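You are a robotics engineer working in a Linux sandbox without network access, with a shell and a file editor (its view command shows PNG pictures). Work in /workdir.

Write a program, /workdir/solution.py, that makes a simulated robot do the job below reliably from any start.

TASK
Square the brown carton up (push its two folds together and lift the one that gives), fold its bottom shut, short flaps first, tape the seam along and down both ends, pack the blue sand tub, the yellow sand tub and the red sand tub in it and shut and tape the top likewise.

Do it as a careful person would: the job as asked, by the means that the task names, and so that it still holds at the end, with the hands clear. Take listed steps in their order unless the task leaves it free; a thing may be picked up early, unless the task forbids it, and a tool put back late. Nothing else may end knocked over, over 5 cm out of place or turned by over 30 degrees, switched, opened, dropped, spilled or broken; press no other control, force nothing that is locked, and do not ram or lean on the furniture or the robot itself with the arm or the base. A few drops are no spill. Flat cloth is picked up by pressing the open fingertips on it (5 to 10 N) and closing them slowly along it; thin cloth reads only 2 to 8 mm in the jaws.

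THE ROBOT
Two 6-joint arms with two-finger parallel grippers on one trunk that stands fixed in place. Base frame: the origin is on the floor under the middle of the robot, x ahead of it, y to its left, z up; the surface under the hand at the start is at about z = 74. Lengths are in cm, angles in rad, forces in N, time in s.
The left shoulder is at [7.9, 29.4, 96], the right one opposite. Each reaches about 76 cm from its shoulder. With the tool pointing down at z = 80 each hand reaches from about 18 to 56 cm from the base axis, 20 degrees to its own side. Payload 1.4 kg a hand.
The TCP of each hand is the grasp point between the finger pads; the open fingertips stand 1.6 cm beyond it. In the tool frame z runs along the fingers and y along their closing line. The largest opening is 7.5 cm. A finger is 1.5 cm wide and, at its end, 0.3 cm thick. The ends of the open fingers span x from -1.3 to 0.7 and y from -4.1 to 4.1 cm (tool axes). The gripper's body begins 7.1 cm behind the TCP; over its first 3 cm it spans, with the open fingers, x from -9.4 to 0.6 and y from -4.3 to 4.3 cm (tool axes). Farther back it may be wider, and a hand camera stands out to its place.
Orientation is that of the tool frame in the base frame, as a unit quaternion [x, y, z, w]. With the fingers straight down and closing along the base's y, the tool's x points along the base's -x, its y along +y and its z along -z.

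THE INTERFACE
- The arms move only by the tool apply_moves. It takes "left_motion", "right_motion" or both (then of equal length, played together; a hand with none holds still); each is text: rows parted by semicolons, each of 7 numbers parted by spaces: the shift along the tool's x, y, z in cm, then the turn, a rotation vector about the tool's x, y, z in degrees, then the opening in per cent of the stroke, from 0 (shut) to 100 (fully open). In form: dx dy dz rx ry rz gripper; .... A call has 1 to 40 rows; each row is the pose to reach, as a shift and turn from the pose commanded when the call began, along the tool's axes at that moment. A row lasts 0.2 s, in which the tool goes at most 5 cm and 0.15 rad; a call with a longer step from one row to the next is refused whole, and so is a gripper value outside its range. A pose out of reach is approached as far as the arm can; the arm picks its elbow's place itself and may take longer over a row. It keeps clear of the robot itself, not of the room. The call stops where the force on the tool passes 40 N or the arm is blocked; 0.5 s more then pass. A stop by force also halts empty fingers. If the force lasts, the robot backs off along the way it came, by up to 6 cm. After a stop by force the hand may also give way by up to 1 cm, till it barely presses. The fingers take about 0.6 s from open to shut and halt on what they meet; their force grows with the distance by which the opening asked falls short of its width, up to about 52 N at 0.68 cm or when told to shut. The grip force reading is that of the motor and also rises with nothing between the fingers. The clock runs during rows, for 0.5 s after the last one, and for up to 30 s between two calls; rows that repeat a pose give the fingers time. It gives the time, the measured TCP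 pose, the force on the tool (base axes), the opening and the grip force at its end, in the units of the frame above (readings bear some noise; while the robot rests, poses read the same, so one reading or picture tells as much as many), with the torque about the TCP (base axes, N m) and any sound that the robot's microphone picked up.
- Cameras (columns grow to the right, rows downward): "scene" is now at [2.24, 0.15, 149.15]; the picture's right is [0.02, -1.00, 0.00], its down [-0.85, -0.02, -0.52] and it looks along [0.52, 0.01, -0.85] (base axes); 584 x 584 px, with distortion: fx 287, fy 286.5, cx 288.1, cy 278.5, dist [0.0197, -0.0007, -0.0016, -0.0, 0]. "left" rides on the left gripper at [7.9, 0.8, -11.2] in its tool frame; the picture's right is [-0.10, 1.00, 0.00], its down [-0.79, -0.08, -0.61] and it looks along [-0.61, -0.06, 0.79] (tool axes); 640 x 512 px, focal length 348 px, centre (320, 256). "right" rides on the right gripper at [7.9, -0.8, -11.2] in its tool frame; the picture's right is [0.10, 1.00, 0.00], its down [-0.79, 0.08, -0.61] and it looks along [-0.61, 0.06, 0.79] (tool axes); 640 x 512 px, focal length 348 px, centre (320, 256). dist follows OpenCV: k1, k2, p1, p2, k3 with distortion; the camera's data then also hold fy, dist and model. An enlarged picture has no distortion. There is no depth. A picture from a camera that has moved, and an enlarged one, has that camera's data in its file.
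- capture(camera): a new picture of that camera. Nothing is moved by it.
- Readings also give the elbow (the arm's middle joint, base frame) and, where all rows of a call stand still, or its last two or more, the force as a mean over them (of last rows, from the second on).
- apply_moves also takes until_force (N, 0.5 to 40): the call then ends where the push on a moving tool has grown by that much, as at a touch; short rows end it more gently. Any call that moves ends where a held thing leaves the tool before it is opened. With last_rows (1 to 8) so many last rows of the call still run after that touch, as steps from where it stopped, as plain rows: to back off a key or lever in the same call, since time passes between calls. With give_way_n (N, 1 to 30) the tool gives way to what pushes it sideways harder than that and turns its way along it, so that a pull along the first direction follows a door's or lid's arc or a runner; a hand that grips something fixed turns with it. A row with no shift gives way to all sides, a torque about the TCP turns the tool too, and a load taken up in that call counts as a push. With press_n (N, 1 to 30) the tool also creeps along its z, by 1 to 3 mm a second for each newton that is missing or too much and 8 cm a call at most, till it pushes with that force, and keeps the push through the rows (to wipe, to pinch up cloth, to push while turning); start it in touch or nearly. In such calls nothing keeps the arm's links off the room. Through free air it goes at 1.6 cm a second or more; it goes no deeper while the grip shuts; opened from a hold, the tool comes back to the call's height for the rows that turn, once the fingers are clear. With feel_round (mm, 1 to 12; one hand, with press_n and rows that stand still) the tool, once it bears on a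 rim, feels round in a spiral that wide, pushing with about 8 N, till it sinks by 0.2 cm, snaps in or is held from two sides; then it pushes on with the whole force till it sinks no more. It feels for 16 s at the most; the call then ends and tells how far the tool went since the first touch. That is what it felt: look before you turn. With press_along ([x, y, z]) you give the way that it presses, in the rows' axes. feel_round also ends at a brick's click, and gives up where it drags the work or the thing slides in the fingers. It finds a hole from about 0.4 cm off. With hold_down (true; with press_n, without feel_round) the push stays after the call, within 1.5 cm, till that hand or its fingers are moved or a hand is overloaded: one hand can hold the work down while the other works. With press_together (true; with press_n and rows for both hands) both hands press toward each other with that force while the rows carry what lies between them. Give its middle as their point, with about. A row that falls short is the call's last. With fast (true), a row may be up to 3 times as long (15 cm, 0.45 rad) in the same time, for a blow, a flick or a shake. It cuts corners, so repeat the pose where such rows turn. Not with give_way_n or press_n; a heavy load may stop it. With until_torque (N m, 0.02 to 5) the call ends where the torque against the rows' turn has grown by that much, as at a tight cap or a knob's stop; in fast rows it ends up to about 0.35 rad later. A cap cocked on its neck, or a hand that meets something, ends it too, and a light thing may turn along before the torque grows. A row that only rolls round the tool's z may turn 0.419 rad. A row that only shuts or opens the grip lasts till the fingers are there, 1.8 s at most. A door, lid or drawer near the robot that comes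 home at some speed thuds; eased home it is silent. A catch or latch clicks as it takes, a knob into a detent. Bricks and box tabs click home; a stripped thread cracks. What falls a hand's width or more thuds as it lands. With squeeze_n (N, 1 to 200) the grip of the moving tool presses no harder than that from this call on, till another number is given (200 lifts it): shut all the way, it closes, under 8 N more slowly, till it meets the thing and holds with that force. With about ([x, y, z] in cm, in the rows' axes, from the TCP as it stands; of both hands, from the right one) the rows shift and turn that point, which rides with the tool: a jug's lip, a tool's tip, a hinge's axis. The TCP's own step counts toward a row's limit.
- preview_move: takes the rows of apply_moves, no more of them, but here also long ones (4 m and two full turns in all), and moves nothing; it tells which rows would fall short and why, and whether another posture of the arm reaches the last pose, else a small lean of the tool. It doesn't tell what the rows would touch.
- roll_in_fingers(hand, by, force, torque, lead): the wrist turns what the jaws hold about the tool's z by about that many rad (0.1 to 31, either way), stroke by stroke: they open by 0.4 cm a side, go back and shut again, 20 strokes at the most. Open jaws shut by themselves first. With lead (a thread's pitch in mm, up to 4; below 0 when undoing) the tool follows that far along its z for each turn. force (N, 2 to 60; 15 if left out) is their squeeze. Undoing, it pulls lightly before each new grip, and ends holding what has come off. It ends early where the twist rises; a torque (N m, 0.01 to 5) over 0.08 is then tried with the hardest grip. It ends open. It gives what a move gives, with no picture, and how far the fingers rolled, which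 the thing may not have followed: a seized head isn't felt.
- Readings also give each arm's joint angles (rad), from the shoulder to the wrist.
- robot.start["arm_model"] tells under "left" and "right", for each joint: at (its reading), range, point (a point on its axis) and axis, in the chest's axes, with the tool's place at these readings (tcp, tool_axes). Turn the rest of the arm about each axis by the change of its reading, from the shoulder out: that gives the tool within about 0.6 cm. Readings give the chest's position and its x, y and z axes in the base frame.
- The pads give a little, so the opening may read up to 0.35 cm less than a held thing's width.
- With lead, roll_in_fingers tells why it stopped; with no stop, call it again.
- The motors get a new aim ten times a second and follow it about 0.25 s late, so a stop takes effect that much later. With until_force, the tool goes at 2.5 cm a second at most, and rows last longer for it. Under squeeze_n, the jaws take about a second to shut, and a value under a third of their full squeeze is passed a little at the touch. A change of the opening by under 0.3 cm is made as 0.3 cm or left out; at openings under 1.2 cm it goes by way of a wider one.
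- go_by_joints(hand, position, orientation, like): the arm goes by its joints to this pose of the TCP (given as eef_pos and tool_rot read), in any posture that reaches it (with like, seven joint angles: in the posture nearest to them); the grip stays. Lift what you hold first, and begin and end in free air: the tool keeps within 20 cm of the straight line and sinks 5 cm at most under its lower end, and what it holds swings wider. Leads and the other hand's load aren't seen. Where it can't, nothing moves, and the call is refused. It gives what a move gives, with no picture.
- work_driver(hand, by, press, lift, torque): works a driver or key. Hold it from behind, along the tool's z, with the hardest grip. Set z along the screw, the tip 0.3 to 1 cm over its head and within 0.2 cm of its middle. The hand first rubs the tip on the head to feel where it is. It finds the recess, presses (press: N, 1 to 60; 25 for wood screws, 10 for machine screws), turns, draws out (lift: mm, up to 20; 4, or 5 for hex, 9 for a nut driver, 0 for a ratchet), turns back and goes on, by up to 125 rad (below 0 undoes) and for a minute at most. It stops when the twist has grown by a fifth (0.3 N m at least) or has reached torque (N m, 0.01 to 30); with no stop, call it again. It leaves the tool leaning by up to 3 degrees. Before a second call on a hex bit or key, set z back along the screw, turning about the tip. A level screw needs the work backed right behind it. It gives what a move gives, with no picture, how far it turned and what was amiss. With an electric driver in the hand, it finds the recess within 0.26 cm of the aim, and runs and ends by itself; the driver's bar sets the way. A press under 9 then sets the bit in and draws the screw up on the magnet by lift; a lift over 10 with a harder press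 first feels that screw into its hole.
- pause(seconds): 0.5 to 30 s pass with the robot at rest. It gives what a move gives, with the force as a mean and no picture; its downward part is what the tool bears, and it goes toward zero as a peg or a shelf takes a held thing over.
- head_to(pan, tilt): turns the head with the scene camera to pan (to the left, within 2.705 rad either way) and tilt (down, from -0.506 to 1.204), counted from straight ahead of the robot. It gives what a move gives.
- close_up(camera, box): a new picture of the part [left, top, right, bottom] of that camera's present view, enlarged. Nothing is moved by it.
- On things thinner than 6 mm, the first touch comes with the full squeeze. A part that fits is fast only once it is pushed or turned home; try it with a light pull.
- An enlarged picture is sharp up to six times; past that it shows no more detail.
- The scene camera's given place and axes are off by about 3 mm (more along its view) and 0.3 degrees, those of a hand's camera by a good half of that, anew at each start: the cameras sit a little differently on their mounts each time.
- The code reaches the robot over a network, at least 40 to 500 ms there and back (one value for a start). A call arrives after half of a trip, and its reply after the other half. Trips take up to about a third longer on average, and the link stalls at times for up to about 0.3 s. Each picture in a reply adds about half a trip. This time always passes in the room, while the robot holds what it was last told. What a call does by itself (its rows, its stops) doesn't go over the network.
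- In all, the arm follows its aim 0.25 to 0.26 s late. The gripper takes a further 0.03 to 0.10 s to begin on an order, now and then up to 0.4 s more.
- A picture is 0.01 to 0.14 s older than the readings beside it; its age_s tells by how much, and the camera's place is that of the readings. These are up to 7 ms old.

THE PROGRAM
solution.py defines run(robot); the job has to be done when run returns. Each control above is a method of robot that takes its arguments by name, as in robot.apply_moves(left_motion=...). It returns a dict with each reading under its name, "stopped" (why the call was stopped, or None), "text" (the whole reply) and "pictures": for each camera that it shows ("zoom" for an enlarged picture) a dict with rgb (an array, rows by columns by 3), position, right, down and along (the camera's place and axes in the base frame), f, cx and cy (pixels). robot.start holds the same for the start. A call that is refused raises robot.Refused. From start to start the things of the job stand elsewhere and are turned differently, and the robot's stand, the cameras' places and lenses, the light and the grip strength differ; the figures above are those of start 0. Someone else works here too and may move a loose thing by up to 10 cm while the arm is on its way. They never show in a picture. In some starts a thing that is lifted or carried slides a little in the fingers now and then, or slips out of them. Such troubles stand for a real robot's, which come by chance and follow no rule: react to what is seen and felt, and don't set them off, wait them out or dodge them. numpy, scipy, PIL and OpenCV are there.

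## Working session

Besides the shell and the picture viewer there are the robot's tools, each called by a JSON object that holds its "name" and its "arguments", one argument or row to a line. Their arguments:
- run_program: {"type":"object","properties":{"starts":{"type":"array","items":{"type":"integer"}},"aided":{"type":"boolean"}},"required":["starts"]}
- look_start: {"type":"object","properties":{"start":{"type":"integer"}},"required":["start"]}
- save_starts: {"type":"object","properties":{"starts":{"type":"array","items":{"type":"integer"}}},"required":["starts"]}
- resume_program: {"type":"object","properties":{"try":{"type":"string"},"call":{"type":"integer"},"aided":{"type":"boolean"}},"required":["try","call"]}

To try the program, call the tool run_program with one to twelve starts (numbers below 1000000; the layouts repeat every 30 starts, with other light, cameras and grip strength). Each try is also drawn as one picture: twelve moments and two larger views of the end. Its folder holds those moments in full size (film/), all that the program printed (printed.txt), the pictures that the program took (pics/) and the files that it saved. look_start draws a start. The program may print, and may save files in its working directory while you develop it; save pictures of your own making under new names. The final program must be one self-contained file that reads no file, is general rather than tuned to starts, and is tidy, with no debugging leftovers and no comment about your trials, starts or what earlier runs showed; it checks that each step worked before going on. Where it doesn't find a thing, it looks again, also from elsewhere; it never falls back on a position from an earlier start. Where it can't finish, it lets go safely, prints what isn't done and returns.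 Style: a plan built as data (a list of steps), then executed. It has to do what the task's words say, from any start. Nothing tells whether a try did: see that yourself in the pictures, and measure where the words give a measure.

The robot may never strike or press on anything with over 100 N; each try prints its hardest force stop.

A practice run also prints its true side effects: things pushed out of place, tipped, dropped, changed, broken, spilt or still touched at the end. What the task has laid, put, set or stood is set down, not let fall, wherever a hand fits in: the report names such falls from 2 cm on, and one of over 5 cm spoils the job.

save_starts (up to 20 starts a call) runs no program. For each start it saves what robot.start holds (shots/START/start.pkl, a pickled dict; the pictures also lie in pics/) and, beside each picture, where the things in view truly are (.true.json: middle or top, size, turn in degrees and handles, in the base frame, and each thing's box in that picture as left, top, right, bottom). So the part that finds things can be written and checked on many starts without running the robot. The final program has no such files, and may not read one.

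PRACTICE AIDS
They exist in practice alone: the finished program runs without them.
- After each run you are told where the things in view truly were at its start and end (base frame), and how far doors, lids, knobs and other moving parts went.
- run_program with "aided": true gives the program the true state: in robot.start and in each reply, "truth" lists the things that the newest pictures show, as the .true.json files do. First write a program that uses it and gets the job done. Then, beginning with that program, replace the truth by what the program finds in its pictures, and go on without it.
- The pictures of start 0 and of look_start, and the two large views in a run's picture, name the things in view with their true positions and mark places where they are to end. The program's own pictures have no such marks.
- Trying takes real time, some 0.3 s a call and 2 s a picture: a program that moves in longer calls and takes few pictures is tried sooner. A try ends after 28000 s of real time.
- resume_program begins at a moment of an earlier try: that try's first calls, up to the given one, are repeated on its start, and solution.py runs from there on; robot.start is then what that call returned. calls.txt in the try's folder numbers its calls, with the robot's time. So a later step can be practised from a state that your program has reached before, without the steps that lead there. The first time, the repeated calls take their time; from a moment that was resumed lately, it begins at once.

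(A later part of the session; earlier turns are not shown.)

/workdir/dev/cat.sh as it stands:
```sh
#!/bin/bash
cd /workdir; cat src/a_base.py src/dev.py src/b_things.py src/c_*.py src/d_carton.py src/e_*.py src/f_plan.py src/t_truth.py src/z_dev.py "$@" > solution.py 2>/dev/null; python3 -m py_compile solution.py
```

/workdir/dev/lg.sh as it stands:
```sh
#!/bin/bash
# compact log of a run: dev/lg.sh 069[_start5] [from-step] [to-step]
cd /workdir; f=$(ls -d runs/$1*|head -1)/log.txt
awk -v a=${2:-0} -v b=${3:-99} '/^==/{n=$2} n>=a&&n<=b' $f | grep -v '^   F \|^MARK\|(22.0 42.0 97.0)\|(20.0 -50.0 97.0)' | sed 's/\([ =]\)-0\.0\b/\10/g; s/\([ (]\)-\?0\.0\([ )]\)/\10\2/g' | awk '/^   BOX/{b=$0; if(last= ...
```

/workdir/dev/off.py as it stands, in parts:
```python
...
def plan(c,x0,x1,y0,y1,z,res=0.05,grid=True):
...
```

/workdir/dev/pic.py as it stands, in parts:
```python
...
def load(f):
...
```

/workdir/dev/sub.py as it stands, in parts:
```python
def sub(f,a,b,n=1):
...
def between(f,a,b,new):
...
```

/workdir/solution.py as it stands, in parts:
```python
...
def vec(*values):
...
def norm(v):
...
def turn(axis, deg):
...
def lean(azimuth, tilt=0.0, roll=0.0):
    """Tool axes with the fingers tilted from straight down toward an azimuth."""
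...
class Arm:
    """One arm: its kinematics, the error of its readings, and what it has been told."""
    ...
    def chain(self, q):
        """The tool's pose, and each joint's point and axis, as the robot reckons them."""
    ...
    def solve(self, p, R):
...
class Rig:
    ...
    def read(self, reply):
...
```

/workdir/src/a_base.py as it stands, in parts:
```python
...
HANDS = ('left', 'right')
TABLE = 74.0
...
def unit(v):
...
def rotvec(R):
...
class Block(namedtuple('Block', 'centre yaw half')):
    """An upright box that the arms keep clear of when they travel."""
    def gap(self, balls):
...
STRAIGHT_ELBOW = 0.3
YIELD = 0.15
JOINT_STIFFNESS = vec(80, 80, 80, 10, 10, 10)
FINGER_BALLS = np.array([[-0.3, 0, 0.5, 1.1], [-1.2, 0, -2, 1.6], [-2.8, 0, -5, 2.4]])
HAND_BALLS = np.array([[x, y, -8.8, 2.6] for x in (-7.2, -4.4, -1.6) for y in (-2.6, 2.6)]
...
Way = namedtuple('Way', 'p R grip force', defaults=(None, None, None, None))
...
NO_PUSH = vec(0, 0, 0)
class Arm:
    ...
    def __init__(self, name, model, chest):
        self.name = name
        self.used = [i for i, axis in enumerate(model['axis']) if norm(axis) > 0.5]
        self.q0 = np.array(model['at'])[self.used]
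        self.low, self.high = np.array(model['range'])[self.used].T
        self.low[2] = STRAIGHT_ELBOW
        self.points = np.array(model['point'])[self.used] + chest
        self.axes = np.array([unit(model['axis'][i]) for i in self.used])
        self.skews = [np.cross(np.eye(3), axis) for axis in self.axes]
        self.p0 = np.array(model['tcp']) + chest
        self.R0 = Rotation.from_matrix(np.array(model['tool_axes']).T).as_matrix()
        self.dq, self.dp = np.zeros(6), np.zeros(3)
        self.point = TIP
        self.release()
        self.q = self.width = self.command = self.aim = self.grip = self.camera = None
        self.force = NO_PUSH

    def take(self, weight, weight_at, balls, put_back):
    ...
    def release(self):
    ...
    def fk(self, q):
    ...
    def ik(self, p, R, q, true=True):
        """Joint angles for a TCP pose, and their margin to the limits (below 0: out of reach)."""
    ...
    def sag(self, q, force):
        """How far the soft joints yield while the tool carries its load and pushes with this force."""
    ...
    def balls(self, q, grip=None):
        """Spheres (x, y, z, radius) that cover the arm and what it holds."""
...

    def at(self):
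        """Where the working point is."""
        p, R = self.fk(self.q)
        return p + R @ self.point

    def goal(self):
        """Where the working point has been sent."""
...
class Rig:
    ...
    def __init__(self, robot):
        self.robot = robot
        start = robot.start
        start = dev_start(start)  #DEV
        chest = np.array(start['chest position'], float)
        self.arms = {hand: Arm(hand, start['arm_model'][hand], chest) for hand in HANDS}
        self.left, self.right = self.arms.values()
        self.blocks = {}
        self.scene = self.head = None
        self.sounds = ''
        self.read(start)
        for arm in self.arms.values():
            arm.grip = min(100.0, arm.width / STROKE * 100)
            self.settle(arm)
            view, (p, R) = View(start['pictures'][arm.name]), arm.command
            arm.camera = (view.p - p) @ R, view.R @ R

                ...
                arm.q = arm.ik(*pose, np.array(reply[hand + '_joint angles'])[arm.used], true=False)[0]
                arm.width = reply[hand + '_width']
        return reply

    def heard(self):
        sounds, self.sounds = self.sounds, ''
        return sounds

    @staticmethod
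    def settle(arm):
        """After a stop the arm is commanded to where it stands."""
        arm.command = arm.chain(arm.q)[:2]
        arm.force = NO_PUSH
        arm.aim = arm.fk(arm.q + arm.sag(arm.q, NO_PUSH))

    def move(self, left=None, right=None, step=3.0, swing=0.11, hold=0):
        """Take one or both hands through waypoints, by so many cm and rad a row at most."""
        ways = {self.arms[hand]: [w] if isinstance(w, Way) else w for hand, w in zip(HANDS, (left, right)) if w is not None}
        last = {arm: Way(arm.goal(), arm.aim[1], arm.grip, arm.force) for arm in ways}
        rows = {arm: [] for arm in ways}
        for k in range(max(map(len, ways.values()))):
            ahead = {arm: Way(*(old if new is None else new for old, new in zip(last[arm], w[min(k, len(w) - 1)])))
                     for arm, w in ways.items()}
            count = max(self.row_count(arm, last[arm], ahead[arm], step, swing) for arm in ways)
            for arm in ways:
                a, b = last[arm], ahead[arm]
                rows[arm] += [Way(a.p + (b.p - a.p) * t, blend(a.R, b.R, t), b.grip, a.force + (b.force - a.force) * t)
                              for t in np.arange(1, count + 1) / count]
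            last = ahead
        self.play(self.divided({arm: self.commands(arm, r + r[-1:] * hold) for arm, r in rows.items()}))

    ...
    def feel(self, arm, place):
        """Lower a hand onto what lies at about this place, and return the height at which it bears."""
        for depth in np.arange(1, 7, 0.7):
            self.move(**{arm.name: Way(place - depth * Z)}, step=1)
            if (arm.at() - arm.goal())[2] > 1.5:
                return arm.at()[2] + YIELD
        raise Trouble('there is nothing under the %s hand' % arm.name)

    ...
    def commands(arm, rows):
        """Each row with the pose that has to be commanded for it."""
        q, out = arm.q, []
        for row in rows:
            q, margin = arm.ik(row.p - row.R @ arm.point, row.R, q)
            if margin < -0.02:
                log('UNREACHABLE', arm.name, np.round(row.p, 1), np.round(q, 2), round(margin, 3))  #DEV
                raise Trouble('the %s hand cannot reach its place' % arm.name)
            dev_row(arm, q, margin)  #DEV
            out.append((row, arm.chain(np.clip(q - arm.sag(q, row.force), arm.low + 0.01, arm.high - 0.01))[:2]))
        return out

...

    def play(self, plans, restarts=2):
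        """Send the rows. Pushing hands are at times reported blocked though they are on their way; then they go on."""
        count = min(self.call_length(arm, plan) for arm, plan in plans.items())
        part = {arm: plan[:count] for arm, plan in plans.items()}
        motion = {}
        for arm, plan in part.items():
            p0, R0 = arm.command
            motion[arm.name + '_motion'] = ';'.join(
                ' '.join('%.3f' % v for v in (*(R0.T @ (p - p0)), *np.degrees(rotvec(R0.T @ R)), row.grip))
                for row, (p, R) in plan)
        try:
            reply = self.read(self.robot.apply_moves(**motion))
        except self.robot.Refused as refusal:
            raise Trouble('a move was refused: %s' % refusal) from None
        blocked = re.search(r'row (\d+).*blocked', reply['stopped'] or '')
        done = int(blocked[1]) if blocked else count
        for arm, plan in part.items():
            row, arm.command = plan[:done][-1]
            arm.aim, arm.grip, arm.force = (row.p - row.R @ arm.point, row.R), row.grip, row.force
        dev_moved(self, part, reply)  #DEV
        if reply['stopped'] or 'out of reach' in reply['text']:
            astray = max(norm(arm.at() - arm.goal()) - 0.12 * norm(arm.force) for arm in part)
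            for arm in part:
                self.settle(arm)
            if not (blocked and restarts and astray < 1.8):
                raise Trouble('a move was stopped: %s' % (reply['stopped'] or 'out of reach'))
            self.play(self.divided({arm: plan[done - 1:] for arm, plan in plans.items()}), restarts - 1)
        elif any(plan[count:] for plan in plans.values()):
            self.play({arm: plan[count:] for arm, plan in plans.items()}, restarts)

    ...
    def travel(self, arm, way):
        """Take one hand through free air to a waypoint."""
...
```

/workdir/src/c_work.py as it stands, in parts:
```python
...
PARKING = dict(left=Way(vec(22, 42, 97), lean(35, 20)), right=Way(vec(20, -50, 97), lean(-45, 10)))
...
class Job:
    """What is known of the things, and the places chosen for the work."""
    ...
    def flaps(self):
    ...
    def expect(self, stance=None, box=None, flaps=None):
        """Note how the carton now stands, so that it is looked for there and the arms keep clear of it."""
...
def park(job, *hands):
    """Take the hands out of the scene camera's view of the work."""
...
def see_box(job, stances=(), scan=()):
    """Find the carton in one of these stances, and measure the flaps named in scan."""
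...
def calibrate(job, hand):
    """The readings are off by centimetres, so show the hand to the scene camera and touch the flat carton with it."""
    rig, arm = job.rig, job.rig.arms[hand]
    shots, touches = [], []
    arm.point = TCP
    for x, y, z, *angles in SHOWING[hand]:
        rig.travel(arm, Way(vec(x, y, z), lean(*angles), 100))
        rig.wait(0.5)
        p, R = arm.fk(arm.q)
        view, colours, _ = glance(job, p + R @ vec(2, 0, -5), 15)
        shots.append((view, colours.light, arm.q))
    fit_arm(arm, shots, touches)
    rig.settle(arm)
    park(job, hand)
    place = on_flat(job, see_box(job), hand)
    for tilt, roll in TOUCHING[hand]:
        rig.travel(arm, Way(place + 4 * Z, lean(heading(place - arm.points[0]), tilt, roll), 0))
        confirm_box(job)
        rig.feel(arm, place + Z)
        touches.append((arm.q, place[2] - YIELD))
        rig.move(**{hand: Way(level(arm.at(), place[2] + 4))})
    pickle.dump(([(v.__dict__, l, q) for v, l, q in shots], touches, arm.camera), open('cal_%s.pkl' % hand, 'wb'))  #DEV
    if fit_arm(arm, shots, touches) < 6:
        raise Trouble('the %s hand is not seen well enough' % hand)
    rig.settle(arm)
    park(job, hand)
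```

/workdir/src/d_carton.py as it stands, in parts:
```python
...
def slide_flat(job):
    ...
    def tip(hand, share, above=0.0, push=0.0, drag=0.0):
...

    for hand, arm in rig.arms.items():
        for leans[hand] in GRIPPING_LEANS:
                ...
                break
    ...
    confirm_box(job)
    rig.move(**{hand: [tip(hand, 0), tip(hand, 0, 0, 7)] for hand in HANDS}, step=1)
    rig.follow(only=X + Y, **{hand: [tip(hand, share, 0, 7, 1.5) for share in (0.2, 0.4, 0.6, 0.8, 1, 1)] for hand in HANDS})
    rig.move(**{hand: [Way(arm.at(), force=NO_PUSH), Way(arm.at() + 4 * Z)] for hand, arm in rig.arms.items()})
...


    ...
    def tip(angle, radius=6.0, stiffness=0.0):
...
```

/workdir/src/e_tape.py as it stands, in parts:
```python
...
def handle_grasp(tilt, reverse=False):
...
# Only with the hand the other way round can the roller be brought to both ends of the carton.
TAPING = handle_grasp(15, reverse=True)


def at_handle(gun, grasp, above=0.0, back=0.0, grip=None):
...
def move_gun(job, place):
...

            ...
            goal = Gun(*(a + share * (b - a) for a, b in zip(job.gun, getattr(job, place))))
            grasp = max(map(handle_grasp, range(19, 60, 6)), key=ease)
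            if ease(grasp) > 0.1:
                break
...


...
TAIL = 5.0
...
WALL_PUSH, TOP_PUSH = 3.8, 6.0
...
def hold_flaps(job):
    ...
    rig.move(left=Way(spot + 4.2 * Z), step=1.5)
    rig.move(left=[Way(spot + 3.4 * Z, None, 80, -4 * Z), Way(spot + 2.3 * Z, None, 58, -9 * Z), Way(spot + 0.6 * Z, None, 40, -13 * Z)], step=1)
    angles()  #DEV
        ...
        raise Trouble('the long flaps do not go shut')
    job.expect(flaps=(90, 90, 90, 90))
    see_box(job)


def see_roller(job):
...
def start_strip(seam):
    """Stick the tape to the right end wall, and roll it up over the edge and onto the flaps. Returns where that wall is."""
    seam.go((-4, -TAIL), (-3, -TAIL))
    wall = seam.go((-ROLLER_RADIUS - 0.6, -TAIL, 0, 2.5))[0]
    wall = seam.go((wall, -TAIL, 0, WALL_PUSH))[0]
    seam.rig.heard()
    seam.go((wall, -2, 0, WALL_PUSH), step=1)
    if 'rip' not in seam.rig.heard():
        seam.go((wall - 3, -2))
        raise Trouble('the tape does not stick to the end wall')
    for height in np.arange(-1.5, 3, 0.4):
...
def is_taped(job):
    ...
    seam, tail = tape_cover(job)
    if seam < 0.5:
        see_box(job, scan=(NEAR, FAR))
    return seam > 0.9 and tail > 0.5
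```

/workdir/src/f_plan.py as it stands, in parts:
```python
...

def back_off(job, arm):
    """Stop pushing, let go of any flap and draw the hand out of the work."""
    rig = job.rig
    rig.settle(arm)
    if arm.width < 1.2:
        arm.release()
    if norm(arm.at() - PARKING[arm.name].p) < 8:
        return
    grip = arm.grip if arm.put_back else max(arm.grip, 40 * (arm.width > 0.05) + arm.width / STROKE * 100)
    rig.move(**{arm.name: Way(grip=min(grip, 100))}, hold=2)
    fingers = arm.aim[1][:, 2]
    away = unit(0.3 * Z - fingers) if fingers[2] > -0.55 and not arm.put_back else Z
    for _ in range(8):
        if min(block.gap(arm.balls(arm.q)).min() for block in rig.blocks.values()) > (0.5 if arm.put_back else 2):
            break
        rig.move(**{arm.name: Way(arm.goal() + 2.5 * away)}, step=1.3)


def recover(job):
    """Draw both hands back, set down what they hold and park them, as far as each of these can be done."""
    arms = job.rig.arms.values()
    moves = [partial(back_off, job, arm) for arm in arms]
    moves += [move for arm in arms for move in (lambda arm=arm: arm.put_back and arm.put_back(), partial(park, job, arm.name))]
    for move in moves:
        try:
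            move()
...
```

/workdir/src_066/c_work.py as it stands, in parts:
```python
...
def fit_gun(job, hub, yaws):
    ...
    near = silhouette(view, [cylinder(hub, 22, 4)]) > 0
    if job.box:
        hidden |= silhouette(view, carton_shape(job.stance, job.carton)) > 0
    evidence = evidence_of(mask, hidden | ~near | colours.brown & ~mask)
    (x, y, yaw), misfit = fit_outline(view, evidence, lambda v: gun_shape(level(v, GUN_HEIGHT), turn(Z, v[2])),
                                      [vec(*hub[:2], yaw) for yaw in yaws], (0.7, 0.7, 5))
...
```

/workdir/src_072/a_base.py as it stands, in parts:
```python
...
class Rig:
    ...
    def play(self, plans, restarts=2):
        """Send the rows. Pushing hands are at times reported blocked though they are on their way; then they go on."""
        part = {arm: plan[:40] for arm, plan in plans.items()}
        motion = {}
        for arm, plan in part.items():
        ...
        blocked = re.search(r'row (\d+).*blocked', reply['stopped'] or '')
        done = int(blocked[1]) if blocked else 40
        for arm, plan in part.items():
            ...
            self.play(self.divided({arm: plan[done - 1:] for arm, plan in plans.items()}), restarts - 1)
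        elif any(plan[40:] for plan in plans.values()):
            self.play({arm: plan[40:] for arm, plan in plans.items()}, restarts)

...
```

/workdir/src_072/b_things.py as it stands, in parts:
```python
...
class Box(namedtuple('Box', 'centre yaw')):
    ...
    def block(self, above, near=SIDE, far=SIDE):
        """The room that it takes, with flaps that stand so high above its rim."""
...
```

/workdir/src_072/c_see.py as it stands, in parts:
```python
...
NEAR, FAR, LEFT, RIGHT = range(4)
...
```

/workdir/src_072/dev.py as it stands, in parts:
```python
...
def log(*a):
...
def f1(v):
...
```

```bash
cd /workdir; for s in 2 23 5 6; do echo "#### $s"; dev/lg.sh 074_start$s 12 12 | grep -v '^t[0-9]* [lr] ([^F]*w[0-9.]* $' | grep -v 'COVER\|SEEN\|GUN [0-9]' | head -22 | cut -c1-200; done
```

```text
#### 2
== 12 tape the bottom
   HAND gun 1.8 -0.17777777777777753
   CONFIRM (0 0.0 0 0) misfit 0.08 gain 0.00
t522 l (47.4 -17.2 94.8) e(-0.3 0.3 -0.3) F(0 0.0 -5.2)lag(-1.3 1.6 -4.5) w4.3 
t524 l (47.4 -17.2 93.1) e(-0.7 0.7 -1.0) F(0 0.0 -11.0)lag(-3.2 3.7 -8.4) w3.0 
t526 l (47.4 -17.2 92.3) e(0.8 -1.0 2.7) F(0 0.0 -13.0)lag(-5.5 6.5 -13.3) w3.0 stopped in row 2 (left hand): the arm was blocked (hand on something outside); the commanded pose is now the measured on
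t526 l (47.4 -17.2 92.3) e(-0.2 0.1 1.1) F(0 0.0 -13.0)lag(-0.4 0.5 -1.8) w3.0 
t528 l (47.4 -17.2 92.3) e(0.2 -0.4 2.2) F(0 0.0 -13.0)lag(-4.9 5.8 -12.8) w3.0 stopped in row 3 (left hand): the arm was blocked (hand on something outside); the commanded pose is now the measured on
t529 l (47.4 -17.2 92.3) e(-0.8 0.5 1.1) F(0 0.0 -13.0)lag(-0.3 0.6 -2.2) w3.0 
t531 l (47.4 -17.2 92.3) e(0.2 -0.2 2.2) F(0 0.0 -13.0)lag(-4.9 5.7 -12.8) w3.0 stopped in row 3 (left hand): the arm was blocked (hand on something outside); the commanded pose is now the measured on
TROUBLE a move was stopped: stopped in row 3 (left hand): the arm was blocked (hand on something outside); the commanded pose is now the measured one [('tape', 1990), ('hold_flaps', 1893), ('move', 31
   ANG Bbf=73 Btf=1 Bw=92 fbf=72 ftf=0 lbf=89 ltf=0 lw=88 rbf=91 rtf=-0 rw=88 [44.9, -26.0, 86.6] -46.0 90
t536 l (47.6 -17.4 104.5) e(-0.6 0.7 -2.6) w6.0  left hand out of reach, approached as far as the arm can: row 2 (row 2: the arm is stretched; short by 0.7 cm and 0 rad)
   BOX bottom up (50.2 -20.5 134.8 88.1 40.0 48.0 88.0 88.0) misfit 0.05 err (-0.2 0.4 0) yaw 1.0 skew 88
   ANG Bbf=52 Btf=1 Bw=92 fbf=52 ftf=2 lbf=89 ltf=0 lw=88 rbf=91 rtf=-0 rw=88 [44.7, -26.0, 86.6] -46.0 90
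   BOX bottom up (50.2 -20.5 134.6 87.4 48.0 52.0 88.0 88.0) misfit 0.05 err (-0.2 0.4 0) yaw 0.8 skew 88
   ANG Bbf=52 Btf=1 Bw=92 fbf=52 ftf=2 lbf=89 ltf=0 lw=88 rbf=91 rtf=-0 rw=88 [44.7, -26.0, 86.6] -46.0 90
FAILED 12 tape the bottom
== 12 tape the bottom
   HAND gun 1.8 -0.17777777777777753
   CONFIRM (0 0.1 0 0.6) misfit 0.08 gain 0.00
t583 l (47.0 -17.3 94.8) e(-0.1 0.1 -0.8) F(0 0.0 -5.2)lag(-1.5 1.8 -3.9) w4.3 
#### 23
== 12 tape the bottom
   HAND gun 2.0 0.1400000000000002
   CONFIRM (0 0.0 0.1 -0.2) misfit 0.05 gain 0.00
t536 l (44.6 -20.7 94.8) e(-0.2 0.1 -0.3) F(0 0.0 -5.2)lag(-1.3 1.8 -4.5) w4.4 
t538 l (44.6 -20.7 93.1) e(-0.5 0.5 -1.1) F(0 0.0 -11.0)lag(-3.0 4.0 -8.4) w3.0 
t539 l (44.6 -20.7 92.3) e(0.9 -1.1 2.5) F(0 0.0 -13.0)lag(-5.2 6.6 -13.4) w3.0 stopped in row 2 (left hand): the arm was blocked (hand on something outside); the commanded pose is now the measured on
t540 l (44.6 -20.7 92.3) e(-0.1 0.1 0.8) F(0 0.0 -13.0)lag(-0.3 0.5 -1.7) w3.0 
t542 l (44.6 -20.7 92.3) e(0.3 -0.4 2.1) F(0 0.0 -13.0)lag(-4.6 5.9 -13.1) w3.0 stopped in row 3 (left hand): the arm was blocked (hand on something outside); the commanded pose is now the measured on
t543 l (44.6 -20.7 92.3) e(-0.7 0.8 0.9) F(0 0.0 -13.0)lag(-0.2 0.3 -2.1) w3.0 
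t544 l (44.6 -20.7 92.3) e(0 0.0 2.0) F(0 0.0 -13.0)lag(-4.3 5.5 -13.0) w3.0 stopped in row 3 (left hand): the arm was blocked (hand on something outside); the commanded pose is now the measured one
TROUBLE a move was stopped: stopped in row 3 (left hand): the arm was blocked (hand on something outside); the commanded pose is now the measured one [('tape', 1990), ('hold_flaps', 1893), ('move', 31
   ANG Bbf=73 Btf=1 Bw=92 fbf=72 ftf=0 lbf=89 ltf=0 lw=88 rbf=91 rtf=-0 rw=88 [43.0, -29.6, 86.6] -45.0 90
UNREACHABLE left [ 44.6 -20.7 104.3] [0.94 1.05 0.3  0.99 1.66 0.06] -0.091
   BOX bottom up (47.4 -24.1 134.8 88.3 44.0 48.0 88.0 88.0) misfit 0.04 err (-1.1 0.1 0) yaw 0.1 skew 88
   ANG Bbf=52 Btf=1 Bw=92 fbf=51 ftf=0 lbf=88 ltf=0 lw=88 rbf=91 rtf=-0 rw=88 [42.9, -29.5, 86.6] -45.0 90
   BOX bottom up (47.4 -24.1 134.9 87.7 52.0 48.0 88.0 88.0) misfit 0.04 err (-1.1 0.2 0) yaw 0.1 skew 88
   ANG Bbf=52 Btf=1 Bw=92 fbf=51 ftf=0 lbf=88 ltf=0 lw=88 rbf=91 rtf=-0 rw=88 [42.9, -29.5, 86.6] -45.0 90
FAILED 12 tape the bottom
== 12 tape the bottom
   HAND gun 2.0 0.1400000000000002
   CONFIRM (0 0.0 0.1 0.2) misfit 0.05 gain 0.00
t598 l (44.2 -20.9 94.8) e(-1.2 1.3 -2.0) F(0 0.0 -5.2)lag(-0.3 0.6 -2.9) w4.3 
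#### 5
== 12 tape the bottom
   HAND gun 2.0 -0.09999999999999973
   CONFIRM (0 0 0 -0.2) misfit 0.06 gain -0.00
t582 l (45.0 -7.8 94.8) e(-0.2 -0.1 -0.3) F(0 0.0 -5.2)lag(-1.5 1.7 -3.6) w4.3 
t584 l (45.0 -7.8 93.1) e(-0.7 0.4 -1.3) F(0 0.0 -11.0)lag(-3.3 3.5 -6.5) w3.0 
t585 l (45.0 -7.8 92.3) e(-0.7 0.3 -0.6) F(0 0.0 -13.0)lag(-4.1 4.4 -8.4) w3.0 
   ANG Bbf=90 Btf=0 Bw=91 fbf=90 ftf=2 lbf=90 ltf=0 lw=89 rbf=91 rtf=-0 rw=89 [42.2, -17.0, 86.6] -46.0 90
   BOX bottom up (48.0 -11.0 133.6 89.3 90.0 90.0 90.0 90.0) misfit 0.03 err (0.2 0.8 0) yaw -0.6 skew 89
   ANG Bbf=90 Btf=0 Bw=91 fbf=90 ftf=2 lbf=90 ltf=0 lw=89 rbf=91 rtf=-0 rw=89 [42.2, -17.0, 86.6] -46.0 90
   ROLLER (-0.9 -0.3 0.3) misfit 0.14
   GUN true-model s 0 n -0.6 z -0.1 119.0 90
t595 (-3.0 -5.0) -> s -3.02 z -4.98 n 0.04 
t597 (-1.8 -5.0 0 2.5) -> s -1.38 z -4.93 n -0.11 
t598 (-1.4 -5.0 0 3.8) -> s -1.24 z -4.96 n 0.00 rip
t599 (-1.2 -2.0 0 3.8) -> s -1.26 z -2.20 n -0.00 
t600 (-4.2 -2.0) -> s -4.67 z -1.72 n 0.16 
TROUBLE the tape does not stick to the end wall [('tape', 1994), ('start_strip', 1936)]
   ANG Bbf=90 Btf=0 Bw=91 fbf=90 ftf=2 lbf=90 ltf=0 lw=89 rbf=91 rtf=-0 rw=89 [42.2, -17.0, 86.6] -46.0 90
   BOX bottom up (37.1 -3.5 91.5 88.4 90.0 90.0 90.0 90.0) misfit 0.05 err (0.2 0.5 0) yaw -0.2 skew 88
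   ANG Bbf=53 Btf=1 Bw=92 fbf=53 ftf=2 lbf=89 ltf=0 lw=88 rbf=91 rtf=0 rw=88 [29.1, -4.0, 86.6] -88.0 90
   BOX bottom up (37.1 -3.5 91.5 88.7 48.0 52.0 90.0 90.0) misfit 0.05 err (0.2 0.6 0) yaw -0.2 skew 88
   ANG Bbf=53 Btf=1 Bw=92 fbf=53 ftf=2 lbf=89 ltf=0 lw=88 rbf=91 rtf=0 rw=88 [29.1, -4.0, 86.6] -88.0 90
#### 6
== 12 tape the bottom
   HAND gun 2.2 0.20000000000000026
   CONFIRM (-0.2 0 0.1 -0.8) misfit 0.07 gain 0.01
t540 l (44.9 -17.1 94.8) e(0 0.0 0) F(0 0.0 -5.2)lag(-1.5 1.8 -4.3) w4.3 
t542 l (44.9 -17.1 93.1) e(-0.4 0.5 -1.0) F(0 0.0 -11.0)lag(-3.2 3.9 -7.5) w3.0 
t543 l (44.9 -17.1 92.3) e(-0.5 0.6 -0.3) F(0 0.0 -13.0)lag(-3.9 4.8 -9.5) w3.0 
   ANG Bbf=90 Btf=1 Bw=93 fbf=90 ftf=1 lbf=90 ltf=0 lw=87 rbf=90 rtf=0 rw=88 [41.1, -25.7, 86.6] -46.0 90
   BOX bottom up (47.9 -20.4 134.6 86.4 90.0 90.0 90.0 90.0) misfit 0.04 err (1.1 0.1 0) yaw 0.1 skew 87
   ANG Bbf=90 Btf=1 Bw=93 fbf=90 ftf=1 lbf=90 ltf=0 lw=87 rbf=90 rtf=0 rw=87 [41.1, -25.7, 86.6] -46.0 90
   ROLLER (-1.4 -0.2 0.2) misfit 0.10
   GUN true-model s 0.7 n -0.9 z -0.2 84.0 92
t555 (-3.0 -5.0) -> s -3.26 z -4.37 n 0.23 
t556 (-1.8 -5.0 0 2.5) -> s -1.44 z -4.35 n -0.03 rip
t557 (-1.4 -5.0 0 3.8) -> s -1.30 z -4.42 n -0.03 
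t558 (-1.3 -2.0 0 3.8) -> s -1.21 z -1.53 n 0.10 
t560 (-4.3 -2.0) -> s -4.85 z -1.03 n 0.25 
TROUBLE the tape does not stick to the end wall [('tape', 1994), ('start_strip', 1936)]
   ANG Bbf=90 Btf=1 Bw=93 fbf=90 ftf=1 lbf=90 ltf=0 lw=87 rbf=90 rtf=0 rw=87 [41.1, -25.7, 86.6] -46.0 90
   BOX bottom up (44.8 -14.2 101.8 89.5 90.0 90.0 90.0 90.0) misfit 0.05 err (1.3 0.2 0) yaw 0.1 skew 89
   ANG Bbf=53 Btf=1 Bw=91 fbf=53 ftf=2 lbf=88 ltf=0 lw=89 rbf=89 rtf=0 rw=89 [36.0, -15.9, 86.6] -78.0 90
   BOX bottom up (44.7 -14.2 101.8 89.2 44.0 52.0 90.0 90.0) misfit 0.05 err (1.2 0.2 0) yaw 0.1 skew 89
   ANG Bbf=53 Btf=1 Bw=91 fbf=53 ftf=2 lbf=88 ltf=0 lw=89 rbf=89 rtf=0 rw=89 [36.0, -15.9, 86.6] -78.0 90
```

```bash
cd /workdir; for s in 5 6; do echo "#### $s"; grep -A14 'does not stick' runs/074_start$s/log.txt | cut -c1-170; done; dev/lg.sh 074_start5 4 4 | cut -c1-260 | head -20;  grep -h -B3 'UNREACH' runs/074_start[56]/log.txt | cut -c1-160
```

```text
#### 5
TROUBLE the tape does not stick to the end wall [('tape', 1994), ('start_strip', 1936)]
   ANG Bbf=90 Btf=0 Bw=91 fbf=90 ftf=2 lbf=90 ltf=0 lw=89 rbf=91 rtf=-0 rw=89 [42.2, -17.0, 86.6] -46.0 90
t602 l (44.5 -7.5 91.7) e(0.1 -0.1 0.0) w6.0 
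t603 l (44.5 -7.5 94.2) e(-0.4 0.5 -2.2) w6.0 
t604 l (44.5 -7.5 96.7) e(-0.6 0.8 -4.2) w6.1 
t605 l (44.5 -7.5 99.2) e(-1.2 1.4 -6.0) w6.1 
t606 l (44.5 -7.5 101.7) e(-1.5 1.7 -7.6) w6.0 
t608 r (55.6 -22.3 87.0) e(3.1 0.2 3.2) w2.2 
t609 r (55.6 -22.3 89.5) e(2.8 0.4 3.0) w2.2 
t610 r (55.6 -22.3 92.0) e(2.4 0.5 3.1) w2.2 
t616 l (22.0 42.0 97.0) e(-1.4 1.8 8.4) w6.0  heard: snap
t623 r (50.7 -45.9 81.9) e(4.2 0.1 2.8) w2.2 
t625 r (50.7 -45.9 77.4) e(4.7 0.1 2.9) w2.2 
   F r miss (-3.9 0.9 -0.8) extra (0.0 0.0 0.0)
   F r miss (-4.0 0.8 -0.6) extra (0.0 0.0 -0.6)
#### 6
TROUBLE the tape does not stick to the end wall [('tape', 1994), ('start_strip', 1936)]
   ANG Bbf=90 Btf=1 Bw=93 fbf=90 ftf=1 lbf=90 ltf=0 lw=87 rbf=90 rtf=0 rw=87 [41.1, -25.7, 86.6] -46.0 90
t561 l (44.4 -16.6 92.0) e(0.0 0.1 0.0) w5.9 
t562 l (44.4 -16.6 94.5) e(0.1 0.1 -2.3) w5.9 
t564 l (44.4 -16.6 97.0) e(-0.2 0.4 -4.3) w6.0 
t564 l (44.4 -16.6 99.5) e(-0.6 0.9 -6.2) w6.0 
t566 l (44.4 -16.6 102.0) e(-0.7 1.2 -7.6) w6.0 
t567 r (56.6 -31.2 88.1) e(2.3 -0.2 2.7) w2.2 
t574 l (22.0 42.0 97.0) e(-0.6 1.4 9.1) w6.0  heard: snap
t582 r (48.7 -55.1 81.8) e(3.8 -0.7 2.7) w2.2 
t583 r (48.7 -55.1 77.3) e(4.3 -0.8 2.6) w2.2 
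   F r miss (-3.4 1.5 -0.8) extra (0.0 0.0 0.0)
   F r miss (-3.5 1.4 -0.7) extra (0.0 0.0 -0.6)
t586 r (52.1 -56.5 77.3) e(4.2 -1.1 3.3) w6.0 
t588 r (47.5 -56.7 83.5) e(3.4 -0.6 1.8) w6.0 
== 4 square the carton
t216 l (37.4 -6.6 80.0) e(0 -0.2 0) w0.0 
t220 r (50.9 -32.0 80.0) e(-0.2 0 0.5) w7.5 
   CONFIRM (0 0.0 -0.1 0.1) misfit 0.02 gain -0.00
t222 l (37.4 -6.6 75.0) e(0.1 -0.2 0.2) w0.0 r (50.9 -32.0 75.0) e(0 -0.2 0.5) w7.5 
t222 r (50.9 -32.0 73.0) e(0.1 -0.1 1.5) w7.5 
t223 r (50.9 -32.0 72.3) e(0.1 -0.1 2.1) w7.5 
t224 r (50.9 -32.0 74.2) e(0.1 -0.1 0.4) w7.5 
t225 l (37.4 -6.6 73.0) e(0.4 -0.2 1.7) w0.0 stopped in row 2 (left hand): the force on the tool passed its limit at 40 N (the readings are from after the stop); the commanded pose is now the measured one
TROUBLE a move was stopped: stopped in row 2 (left hand): the force on the tool passed its limit at 40 N (the readings are from after the stop); the commanded pose is now the measured one [('square', 1285), ('pin_flat', 
   ANG Bbf=0 Btf=0 Bw=178 fbf=0 ftf=0 lbf=0 ltf=0 lw=2 [51.7, -5.5, 74.2] -89.0 0
t227 l (37.7 -6.8 74.7) e(-0.1 -0.1 0) w0.0 
t228 l (37.7 -6.8 77.2) e(-0.3 0.2 -0.6) w0.0 
t229 r (50.9 -32.1 74.6) e(0 0.0 0) w7.5 
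t230 r (50.9 -32.1 77.1) e(-0.2 0.1 -0.4) w7.5 
t231 r (50.9 -32.1 79.6) e(-0.2 0.1 -0.3) w7.5 
t232 r (50.9 -32.1 82.1) e(-0.2 0.1 -0.4) w7.5 
   BOX flat (51.8 -4.8 91.2 3.7 0 0.0 0 0.0) misfit 0.02 0.24 
   ANG Bbf=0 Btf=0 Bw=178 fbf=0 ftf=0 lbf=0 ltf=0 lw=2 [51.7, -5.5, 74.2] -89.0 0
FAILED 4 square the carton
   GUN 57.6 -36.3 yaw 74.5 misfit 0.12
   SEEN red tape gun (57.5 -40.2) err (0.2 0.4) 0.5
   share 0.4 tilt 19 -0.3152646928656246
UNREACHABLE travel right [ 56.7 -49.3  83.2] [-0.39  1.6   0.3   1.54  1.27 -1.66] -0.315
--
   GUN 56.8 -47.0 yaw 60.0 misfit 0.12
   SEEN red tape gun (55.8 -50.7) err (1.5 -0.4) 0.0
   share 0.4 tilt 25 -0.28651025711821276
UNREACHABLE travel right [ 52.4 -59.9  82.9] [-0.65  1.6   0.3   1.54  1.13 -1.71] -0.272
--
   GUN 56.8 -46.9 yaw 60.0 misfit 0.12
   SEEN red tape gun (55.7 -50.7) err (1.4 -0.4) 0.0
   share 0.4 tilt 25 -0.2992154849803789
UNREACHABLE travel right [ 52.4 -59.9  82.9] [-0.65  1.6   0.3   1.54  1.13 -1.71] -0.249
```

```bash
cd /workdir; awk '$2>=219 && $2<=226' runs/074_start5/calls.txt | cut -c1-250; cat > tmp/q.py <<'E'
import pickle,numpy as np
g={'__name__':'lib'}; exec(open('solution.py').read(),g); globals().update({k:v for k,v in g.items() if k[:2]!='__'})
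st=pickle.load(open('shots/28/start.pkl','rb'))
a=Arm('left',st['arm_model']['left'],vec(0,0,96)); a.q=a.q0
for (x,y) in ((37.4,-6.6),(37.4,-14),(37.4,-21),(42,-19)):
    s=Y; R=turn(s,-38)@lean(-90,25); P=vec(0.7,0,1.6)
    q,m=a.solve(vec(x,y,74.3)-R@P,R)
    p,R1,pts,ax=a.chain(q); J=np.vstack([np.cross(ax,p-pts).T/100,ax.T])
    G=np.linalg.inv(J.T)[:3]
    print(np.round(q,2),round(m,2),np.round(np.linalg.norm(G,axis=0),1))
E
./py tmp/q.py
```

```text
118 219.8 s apply_moves
119 219.9 s close_up
120 221.5 s apply_moves
121 222.5 s apply_moves
122 223.3 s apply_moves
123 224.2 s apply_moves
124 225.2 s apply_moves
125 225.4 s close_up
[ 1.04  0.75  2.04 -0.38  1.84 -0.79] 1.01 [2.6 3.9 4.9 4.1 1.7 2. ]
[ 1.12  0.9   1.69 -0.17  1.89 -0.73] 1.16 [2.2 3.8 5.8 4.1 1.4 1.7]
[ 1.18  1.11  1.25  0.08  1.93 -0.68] 0.95 [1.9 4.5 8.  4.7 1.2 1.6]
[ 1.08  1.11  1.25  0.05  1.87 -0.76] 0.95 [1.9 4.5 8.  4.7 1.3 1.5]
```

```bash
cd /workdir; cat > tmp/e.py <<'E'
from sub import *
between('a_base.py','''    @staticmethod
    def call_length''','''    def play(''','')
sub('a_base.py','''        count = min(self.call_length(arm, plan) for arm, plan in plans.items())
        part = {arm: plan[:count] for arm, plan in plans.items()}
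''','''        part = {arm: plan[:40] for arm, plan in plans.items()}
''')
sub('a_base.py',"if blocked else count","if blocked else 40")
sub('a_base.py','''        elif any(plan[count:] for plan in plans.values()):
            self.play({arm: plan[count:] for''','''        elif any(plan[40:] for plan in plans.values()):
            self.play({arm: plan[40:] for''')
sub('a_base.py','''            out.append((row, arm.chain(np.clip(q - arm.sag(q, row.force), arm.low + 0.01, arm.high - 0.01))[:2]))
''','''            sag = arm.sag(q, row.force)
            sag /= max(1, norm(arm.chain(q - sag)[0] - arm.chain(q)[0]) / GREATEST_LEAD)
            out.append((row, arm.chain(np.clip(q - sag, arm.low + 0.01, arm.high - 0.01))[:2]))
''')
sub('a_base.py','''        """Each row with the pose that has to be commanded for it."""''','''        """Each row with the pose that has to be commanded for it. A command too far ahead would count as a blocked arm."""''')
sub('a_base.py','YIELD = 0.15\n','YIELD = 0.15\nGREATEST_LEAD = 10.0\n')
between('a_base.py','''    @staticmethod
    def settle''','''    def move(''','')
sub('a_base.py','''    def at(self):
''','''    def reckon_aim(self):
        """Work out from the command where the hand has been sent."""
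        q = self.ik(*self.command, self.q, true=False)[0]
        self.aim = self.fk(q + self.sag(q, self.force))

    def settle(self):
        """At the start and after a stop, the arm is commanded to where it stands."""
        self.command, self.force = self.chain(self.q)[:2], NO_PUSH
        self.reckon_aim()

    def at(self):
''')
sub('a_base.py','self.settle(arm)','arm.settle()',0)
sub('a_base.py','        self.force = NO_PUSH\n','        self.force = self.last_push = NO_PUSH\n')
sub('a_base.py','''row.R), row.grip, row.force
''','''row.R), row.grip, row.force
            arm.last_push = row.force
''')
sub('a_base.py',"self.move(**{arm.name: Way(place - depth * Z)}, step=1)","self.move(**{arm.name: Way(place - depth * Z)}, step=0.4)")
sub('c_work.py','rig.settle(arm)','arm.reckon_aim()',0)
sub('d_carton.py','''    rig.move(**{hand: [tip(hand, 0), tip(hand, 0, 0, 7)] for hand in HANDS}, step=1)
''','''    rig.move(**{hand: [tip(hand, 0), tip(hand, 0, 0, 7)] for hand in HANDS}, step=0.5)
''')
sub('e_tape.py','''    seam.go((-4, -TAIL), (-3, -TAIL))
''','''    seam.go((-4, -TAIL), (-3, -TAIL))
    seam.rig.heard()
''')
sub('e_tape.py','''    seam.rig.heard()
    seam.go((wall, -2, 0, WALL_PUSH), step=1)
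    if 'rip' not in seam.rig.heard():
        seam.go((wall - 3, -2))
''','''    seam.go((wall, -2, 0, WALL_PUSH), step=1)
    if 'rip' not in seam.rig.heard():
''')
sub('e_tape.py',"Way(spot + 2.3 * Z, None, 58, -9 * Z), Way(spot + 0.6 * Z, None, 40, -13 * Z)]","Way(spot + 2.3 * Z, None, 58, -9 * Z), Way(spot + 0.4 * Z, None, 40, -12 * Z)]")
sub('e_tape.py','''            grasp = max(map(handle_grasp, range(19, 60, 6)), key=ease)
''','''            grasp = max(MOVING, key=ease)
''')
sub('e_tape.py','''TAPING = handle_grasp(15, reverse=True)
''','''TAPING = handle_grasp(15, reverse=True)
MOVING = [handle_grasp(tilt) for tilt in range(19, 60, 6)] + [handle_grasp(tilt, reverse=True) for tilt in (15, 25, 5)]
''')
between('f_plan.py','def back_off','def recover','''def back_off(job, arm):
    """Stop pushing, let go of any flap and draw the hand out of the work."""
    def go(*ways):
        job.rig.move(**{arm.name: list(ways)}, step=1.3)

    def clearance():
        return min(block.gap(arm.balls(arm.q)).min() for block in job.rig.blocks.values())

    if arm.width < 1.2:
        arm.release()
    away = Z if arm.put_back else unit(0.8 * Z - arm.aim[1][:, 2])
    if 0.05 < arm.width < 0.7:
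        away = -arm.aim[1][:, 2]
        go(Way(arm.at(), None, 40, NO_PUSH), Way(), Way(), Way())
    elif arm.last_push.any():
        go(Way(arm.at(), force=NO_PUSH), Way(arm.at() - 0.35 * arm.last_push))
    elif not arm.put_back and arm.grip < 1 < arm.width:
        go(Way(grip=100), Way(), Way(), Way())
    for _ in range(8):
        if clearance() > (0.5 if arm.put_back else 2):
            break
        go(Way(arm.goal() + 2.5 * away))


''')
sub('f_plan.py','''    arms = job.rig.arms.values()
    moves =''','''    if job.box:
        job.expect(flaps=(*np.minimum(job.flaps[:LEFT], 50), *job.flaps[LEFT:]))
    arms = job.rig.arms.values()
    moves =''')
sub('e_tape.py','''    if seam < 0.5:
        see_box(job, scan=(NEAR, FAR))
''','''    job.expect(flaps=(90, 90, 90, 90))
    if seam < 0.5:
        see_box(job, scan=(NEAR, FAR))
''')
E
./py tmp/e.py; cat > tmp/o.py <<'E'
def run(robot):
    job = Job(robot); rig = job.rig
    job.rig.blocks['things'] = Block(vec(75, 0, TABLE), 0, vec(47, 120, 8))
    park(job)
    def show(t):
        log(t, *['%s cmd-read %s %s' % (h, f1(a.command[0] - a.chain(a.q)[0]), f1(np.degrees(rotvec(a.command[1] @ a.chain(a.q)[1].T)))) for h, a in rig.arms.items()])
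    for k in range(2):
        for d in (X, -X, Z, -Z):
            rig.move(**{h: [Way(PARKING[h].p + 3 * d - 3 * Z), Way(PARKING[h].p - 3 * Z)] for h in HANDS}); show('own')
        for h, a in rig.arms.items():
            p, R = a.command
            rig.move(**{h: Way(a.goal() + 4 * X)})
            r = rig.read(robot.go_by_joints(hand=h, position=list(p), orientation=list(Rotation.from_matrix(R).as_quat())))
            a.command = p, R; a.reckon_aim()
            if k == 0 and h == 'left': log(r['text'])
        show('gbj')
    del rig.blocks['things']
    rig.travel(rig.left, Way(vec(36, 20, 85), lean(-10, 50), 0)); rig.travel(rig.right, Way(vec(36, -45, 85), lean(-20, 30), 0))
    rig.move(left=Way(vec(36, 20, 73)), right=Way(vec(36, -45, 70)), step=0.6); show('touch')
    try: rig.play({rig.left: [(Way(rig.left.goal(), rig.left.aim[1], 0, NO_PUSH), (rig.left.command[0] - k * Z, rig.left.command[1])) for k in range(1, 20)],
              rig.right: [(Way(rig.right.goal(), rig.right.aim[1], 0, NO_PUSH), rig.right.command)] * 19}, 0)
    except Trouble as t: log(t)
    rig.move(left=Way(rig.left.goal() + 8 * Z), right=Way(rig.right.goal() + 8 * Z)); show('after')
E
dev/cat.sh tmp/o.py
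```

```text
(no output)
```

{"name": "run_program", "arguments": {
  "starts": [7]
}}

```text
start 7: the program crashed; ended at 42 s after 21 calls; force stops 1, the hardest at 48 N; side effects: none; picture: runs/075_start7/film.png
truly, at the start (base frame, cm): blue sand tub middle [48.8, 14.2, 76.5], turned -99.0 degrees; brown carton inside top [38.5, -17.4, 81.8], turned -100.0 degrees; yellow sand tub middle [53.1, 5.4, 76.5], turned -62.0 degrees; red sand tub middle [58.0, 14.1, 76.5], turned -92.0 degrees; brown carton left bottom flap middle [35.1, -13.2, 74.8], turned to 0.0 degrees (shut 90.0, open 0.0); brown carton front bottom flap middle [34.1, -16.6, 74.2], turned to 0.0 degrees (shut 90.0, open 0.0); brown carton left wall middle [43.5, -14.7, 74.8], turned to 2.0 degrees (shut 90.0, open 0.0); brown carton back bottom flap middle [31.4, -31.3, 75.1], turned to 0.0 degrees (shut 90.0, open 0.0); brown carton left top flap middle [51.8, -16.3, 74.8], turned to 0.0 degrees (shut 90.0, open 0.0); brown carton back wall middle [40.2, -32.9, 75.1], turned to 178.0 degrees (shut 90.0, open 0.0); folded yellow t-shirt middle [46.8, 35.8, 77.1], turned -89.0 degrees; brown carton front top flap middle [51.6, -19.8, 74.2], turned to 0.0 degrees (shut 90.0, open 0.0); folded yellow t-shirt middle [47.9, 35.1, 75.0], turned -91.0 degrees; brown carton back top flap middle [48.9, -34.5, 75.1], turned to 0.0 degrees (shut 90.0, open 0.0); order tray middle [53.5, 10.3, 74.6], turned -80.0 degrees; white dish middle [67.5, 38.0, 75.1], turned -90.0 degrees
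truly, at the end (base frame, cm): blue sand tub middle [48.8, 14.2, 76.5], turned -99.0 degrees; brown carton inside top [38.7, -16.9, 81.8], turned -100.0 degrees; yellow sand tub middle [53.1, 5.4, 76.5], turned -62.0 degrees; red sand tub middle [58.0, 14.1, 76.5], turned -92.0 degrees; brown carton right bottom flap middle [31.3, -34.4, 74.4], turned to -0.0 degrees (shut 90.0, open 0.0); brown carton back wall middle [40.3, -32.5, 75.1], turned to 178.0 degrees (shut 90.0, open 0.0); brown carton back bottom flap middle [31.6, -30.8, 75.1], turned to 0.0 degrees (shut 90.0, open 0.0); brown carton back top flap middle [49.0, -34.1, 75.1], turned to 0.0 degrees (shut 90.0, open 0.0); folded yellow t-shirt middle [47.9, 35.1, 75.0], turned -91.0 degrees; folded yellow t-shirt middle [46.8, 35.8, 77.1], turned -89.0 degrees; order tray middle [53.5, 10.3, 74.6], turned -80.0 degrees; red tape gun middle [58.1, -51.0, 76.9], turned -2.0 degrees; brown carton front bottom flap middle [34.3, -16.1, 74.2], turned to 0.0 degrees (shut 90.0, open 0.0); brown carton front top flap middle [51.8, -19.3, 74.2], turned to 0.0 degrees (shut 90.0, open 0.0); brown carton left wall middle [43.7, -14.3, 74.8], turned to 2.0 degrees (shut 90.0, open 0.0); brown carton left bottom flap middle [35.3, -12.7, 74.8], turned to 0.0 degrees (shut 90.0, open 0.0)
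truly, parts that move: brown carton left bottom flap turns from 90 (shut) to 0 (open) degrees: 0 at the start, 0 to 0 on the way, 0 at the end; brown carton front bottom flap turns from 90 (shut) to 0 (open) degrees: 0 at the start, 0 to 0 on the way, 0 at the end; brown carton left wall turns from 90 (shut) to 0 (open) degrees: 2 at the start, 2 to 2 on the way, 2 at the end; brown carton back bottom flap turns from 90 (shut) to 0 (open) degrees: 0 at the start, 0 to 0 on the way, 0 at the end; brown carton left top flap turns from 90 (shut) to 0 (open) degrees: 0 at the start, 0 to 0 on the way, 0 at the end; brown carton back wall turns from 90 (shut) to 0 (open) degrees: 178 at the start, 178 to 178 on the way, 178 at the end; brown carton front top flap turns from 90 (shut) to 0 (open) degrees: 0 at the start, 0 to 0 on the way, 0 at the end; brown carton back top flap turns from 90 (shut) to 0 (open) degrees: 0 at the start, 0 to 0 on the way, 0 at the end
Traceback (most recent call last):
  File "solution.py", line 2223, in run
    rig.move(left=Way(vec(36, 20, 73)), right=Way(vec(36, -45, 70)), step=0.6); show('touch')
    ~~~~~~~~^^^^^^^^^^^^^^^^^^^^^^^^^^^^^^^^^^^^^^^^^^^^^^^^^^^^^^^^^^^^^^^^^^
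  File "solution.py", line 322, in move
    self.play(self.divided({arm: self.commands(arm, r + r[-1:] * hold) for arm, r in rows.items()}))
    ~~~~~~~~~^^^^^^^^^^^^^^^^^^^^^^^^^^^^^^^^^^^^^^^^^^^^^^^^^^^^^^^^^^^^^^^^^^^^^^^^^^^^^^^^^^^^^^^
  File "solution.py", line 401, in play
    raise Trouble('a move was stopped: %s' % (reply['stopped'] or 'out of reach'))
<run_path>.Trouble: a move was stopped: stopped in row 24 (right hand): the force on the tool passed its limit at 48 N (the readings are from after the stop); the commanded pose is now the measured one
```

```bash
cd /workdir; grep -v '^t[0-9]* .*94.0' runs/075_start7/log.txt | cut -c1-260
```

```text
t4 l (22.0 42.0 97.0) e(-0.0 -0.0 0.0) w7.5 
t10 r (20.0 -50.0 97.0) e(0.0 -0.0 -0.1) w7.5 
own left cmd-read (-0.2 -0.0 -0.1) (-0.1 -0.1 0.1) right cmd-read (-0.0 0.1 -0.1) (0.4 -0.2 -0.0)
own left cmd-read (0.1 0.0 0.1) (0.1 -0.3 -0.2) right cmd-read (0.1 0.0 0.0) (0.2 -0.0 0.1)
own left cmd-read (-0.1 -0.2 -0.1) (-0.1 0.0 -0.2) right cmd-read (-0.0 -0.1 -0.0) (0.2 0.1 -0.1)
own left cmd-read (0.1 -0.0 0.2) (0.3 -0.3 -0.3) right cmd-read (-0.1 -0.0 0.2) (-0.1 -0.0 0.1)
time: 17.1
left_eef_pos: [21.4, 41.54, 95.4]
left_tool_rot: [-0.297, 0.939, 0.053, 0.163]
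left_ft_force: [3.8, 0.1, 1.8]
left_wrist_torque: [-0.03, 0.03, 0.06]
left_width: 7.51
left_grip_force: 0.2
left_joint angles: [-0.642, -0.471, 0.0, 2.283, 0.984, 1.564, -0.03]
left_elbow: [-2.01, 24.02, 119.5]
right_eef_pos: [19.68, -49.56, 95.35]
right_tool_rot: [0.381, 0.92, -0.033, 0.08]
right_ft_force: [0.4, -0.5, -2.0]
right_wrist_torque: [0.0, -0.06, 0.01]
right_width: 7.51
right_grip_force: 0.0
right_joint angles: [-0.951, -0.117, 0.0, 2.023, 1.063, 1.543, -0.162]
right_elbow: [5.39, -29.1, 122.2]
chest position: [0.0, 0.01, 96.0]
chest axes: [[1.0, 0.0, 0.0], [0.0, 1.0, 0.0], [0.0, 0.0, 1.0]]
head pan, tilt: [-0.211, 1.108]
gbj left cmd-read (-0.0 -0.0 -0.0) (-0.1 -0.3 -0.2) right cmd-read (-0.1 0.1 0.0) (0.2 -0.0 0.0)
own left cmd-read (-0.1 -0.1 -0.1) (-0.2 -0.0 -0.0) right cmd-read (-0.2 -0.0 0.0) (0.2 -0.0 0.0)
own left cmd-read (0.1 -0.1 0.2) (0.1 -0.3 -0.2) right cmd-read (0.1 -0.1 -0.1) (0.0 0.2 0.1)
own left cmd-read (0.1 -0.2 -0.2) (0.1 -0.2 -0.1) right cmd-read (0.1 -0.1 -0.1) (0.2 0.2 0.1)
own left cmd-read (0.1 -0.0 0.0) (0.1 -0.3 -0.1) right cmd-read (0.1 -0.1 0.1) (-0.2 0.0 0.1)
gbj left cmd-read (-0.1 0.0 -0.0) (-0.1 -0.2 -0.0) right cmd-read (-0.1 0.1 -0.0) (0.2 -0.1 -0.0)
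t33 l (36.0 20.0 85.0) e(0.1 0.1 0.1) w0.0 
t36 r (36.0 -45.0 85.0) e(-0.0 -0.1 0.4) w0.0 
t42 l (36.0 20.0 73.0) e(-0.2 0.1 2.9) w0.0 r (36.0 -45.0 70.0) e(-0.1 -0.1 5.2) w0.0 stopped in row 24 (right hand): the force on the tool passed its limit at 48 N (the readings are from after the stop); the commanded pose is now the measured one
```

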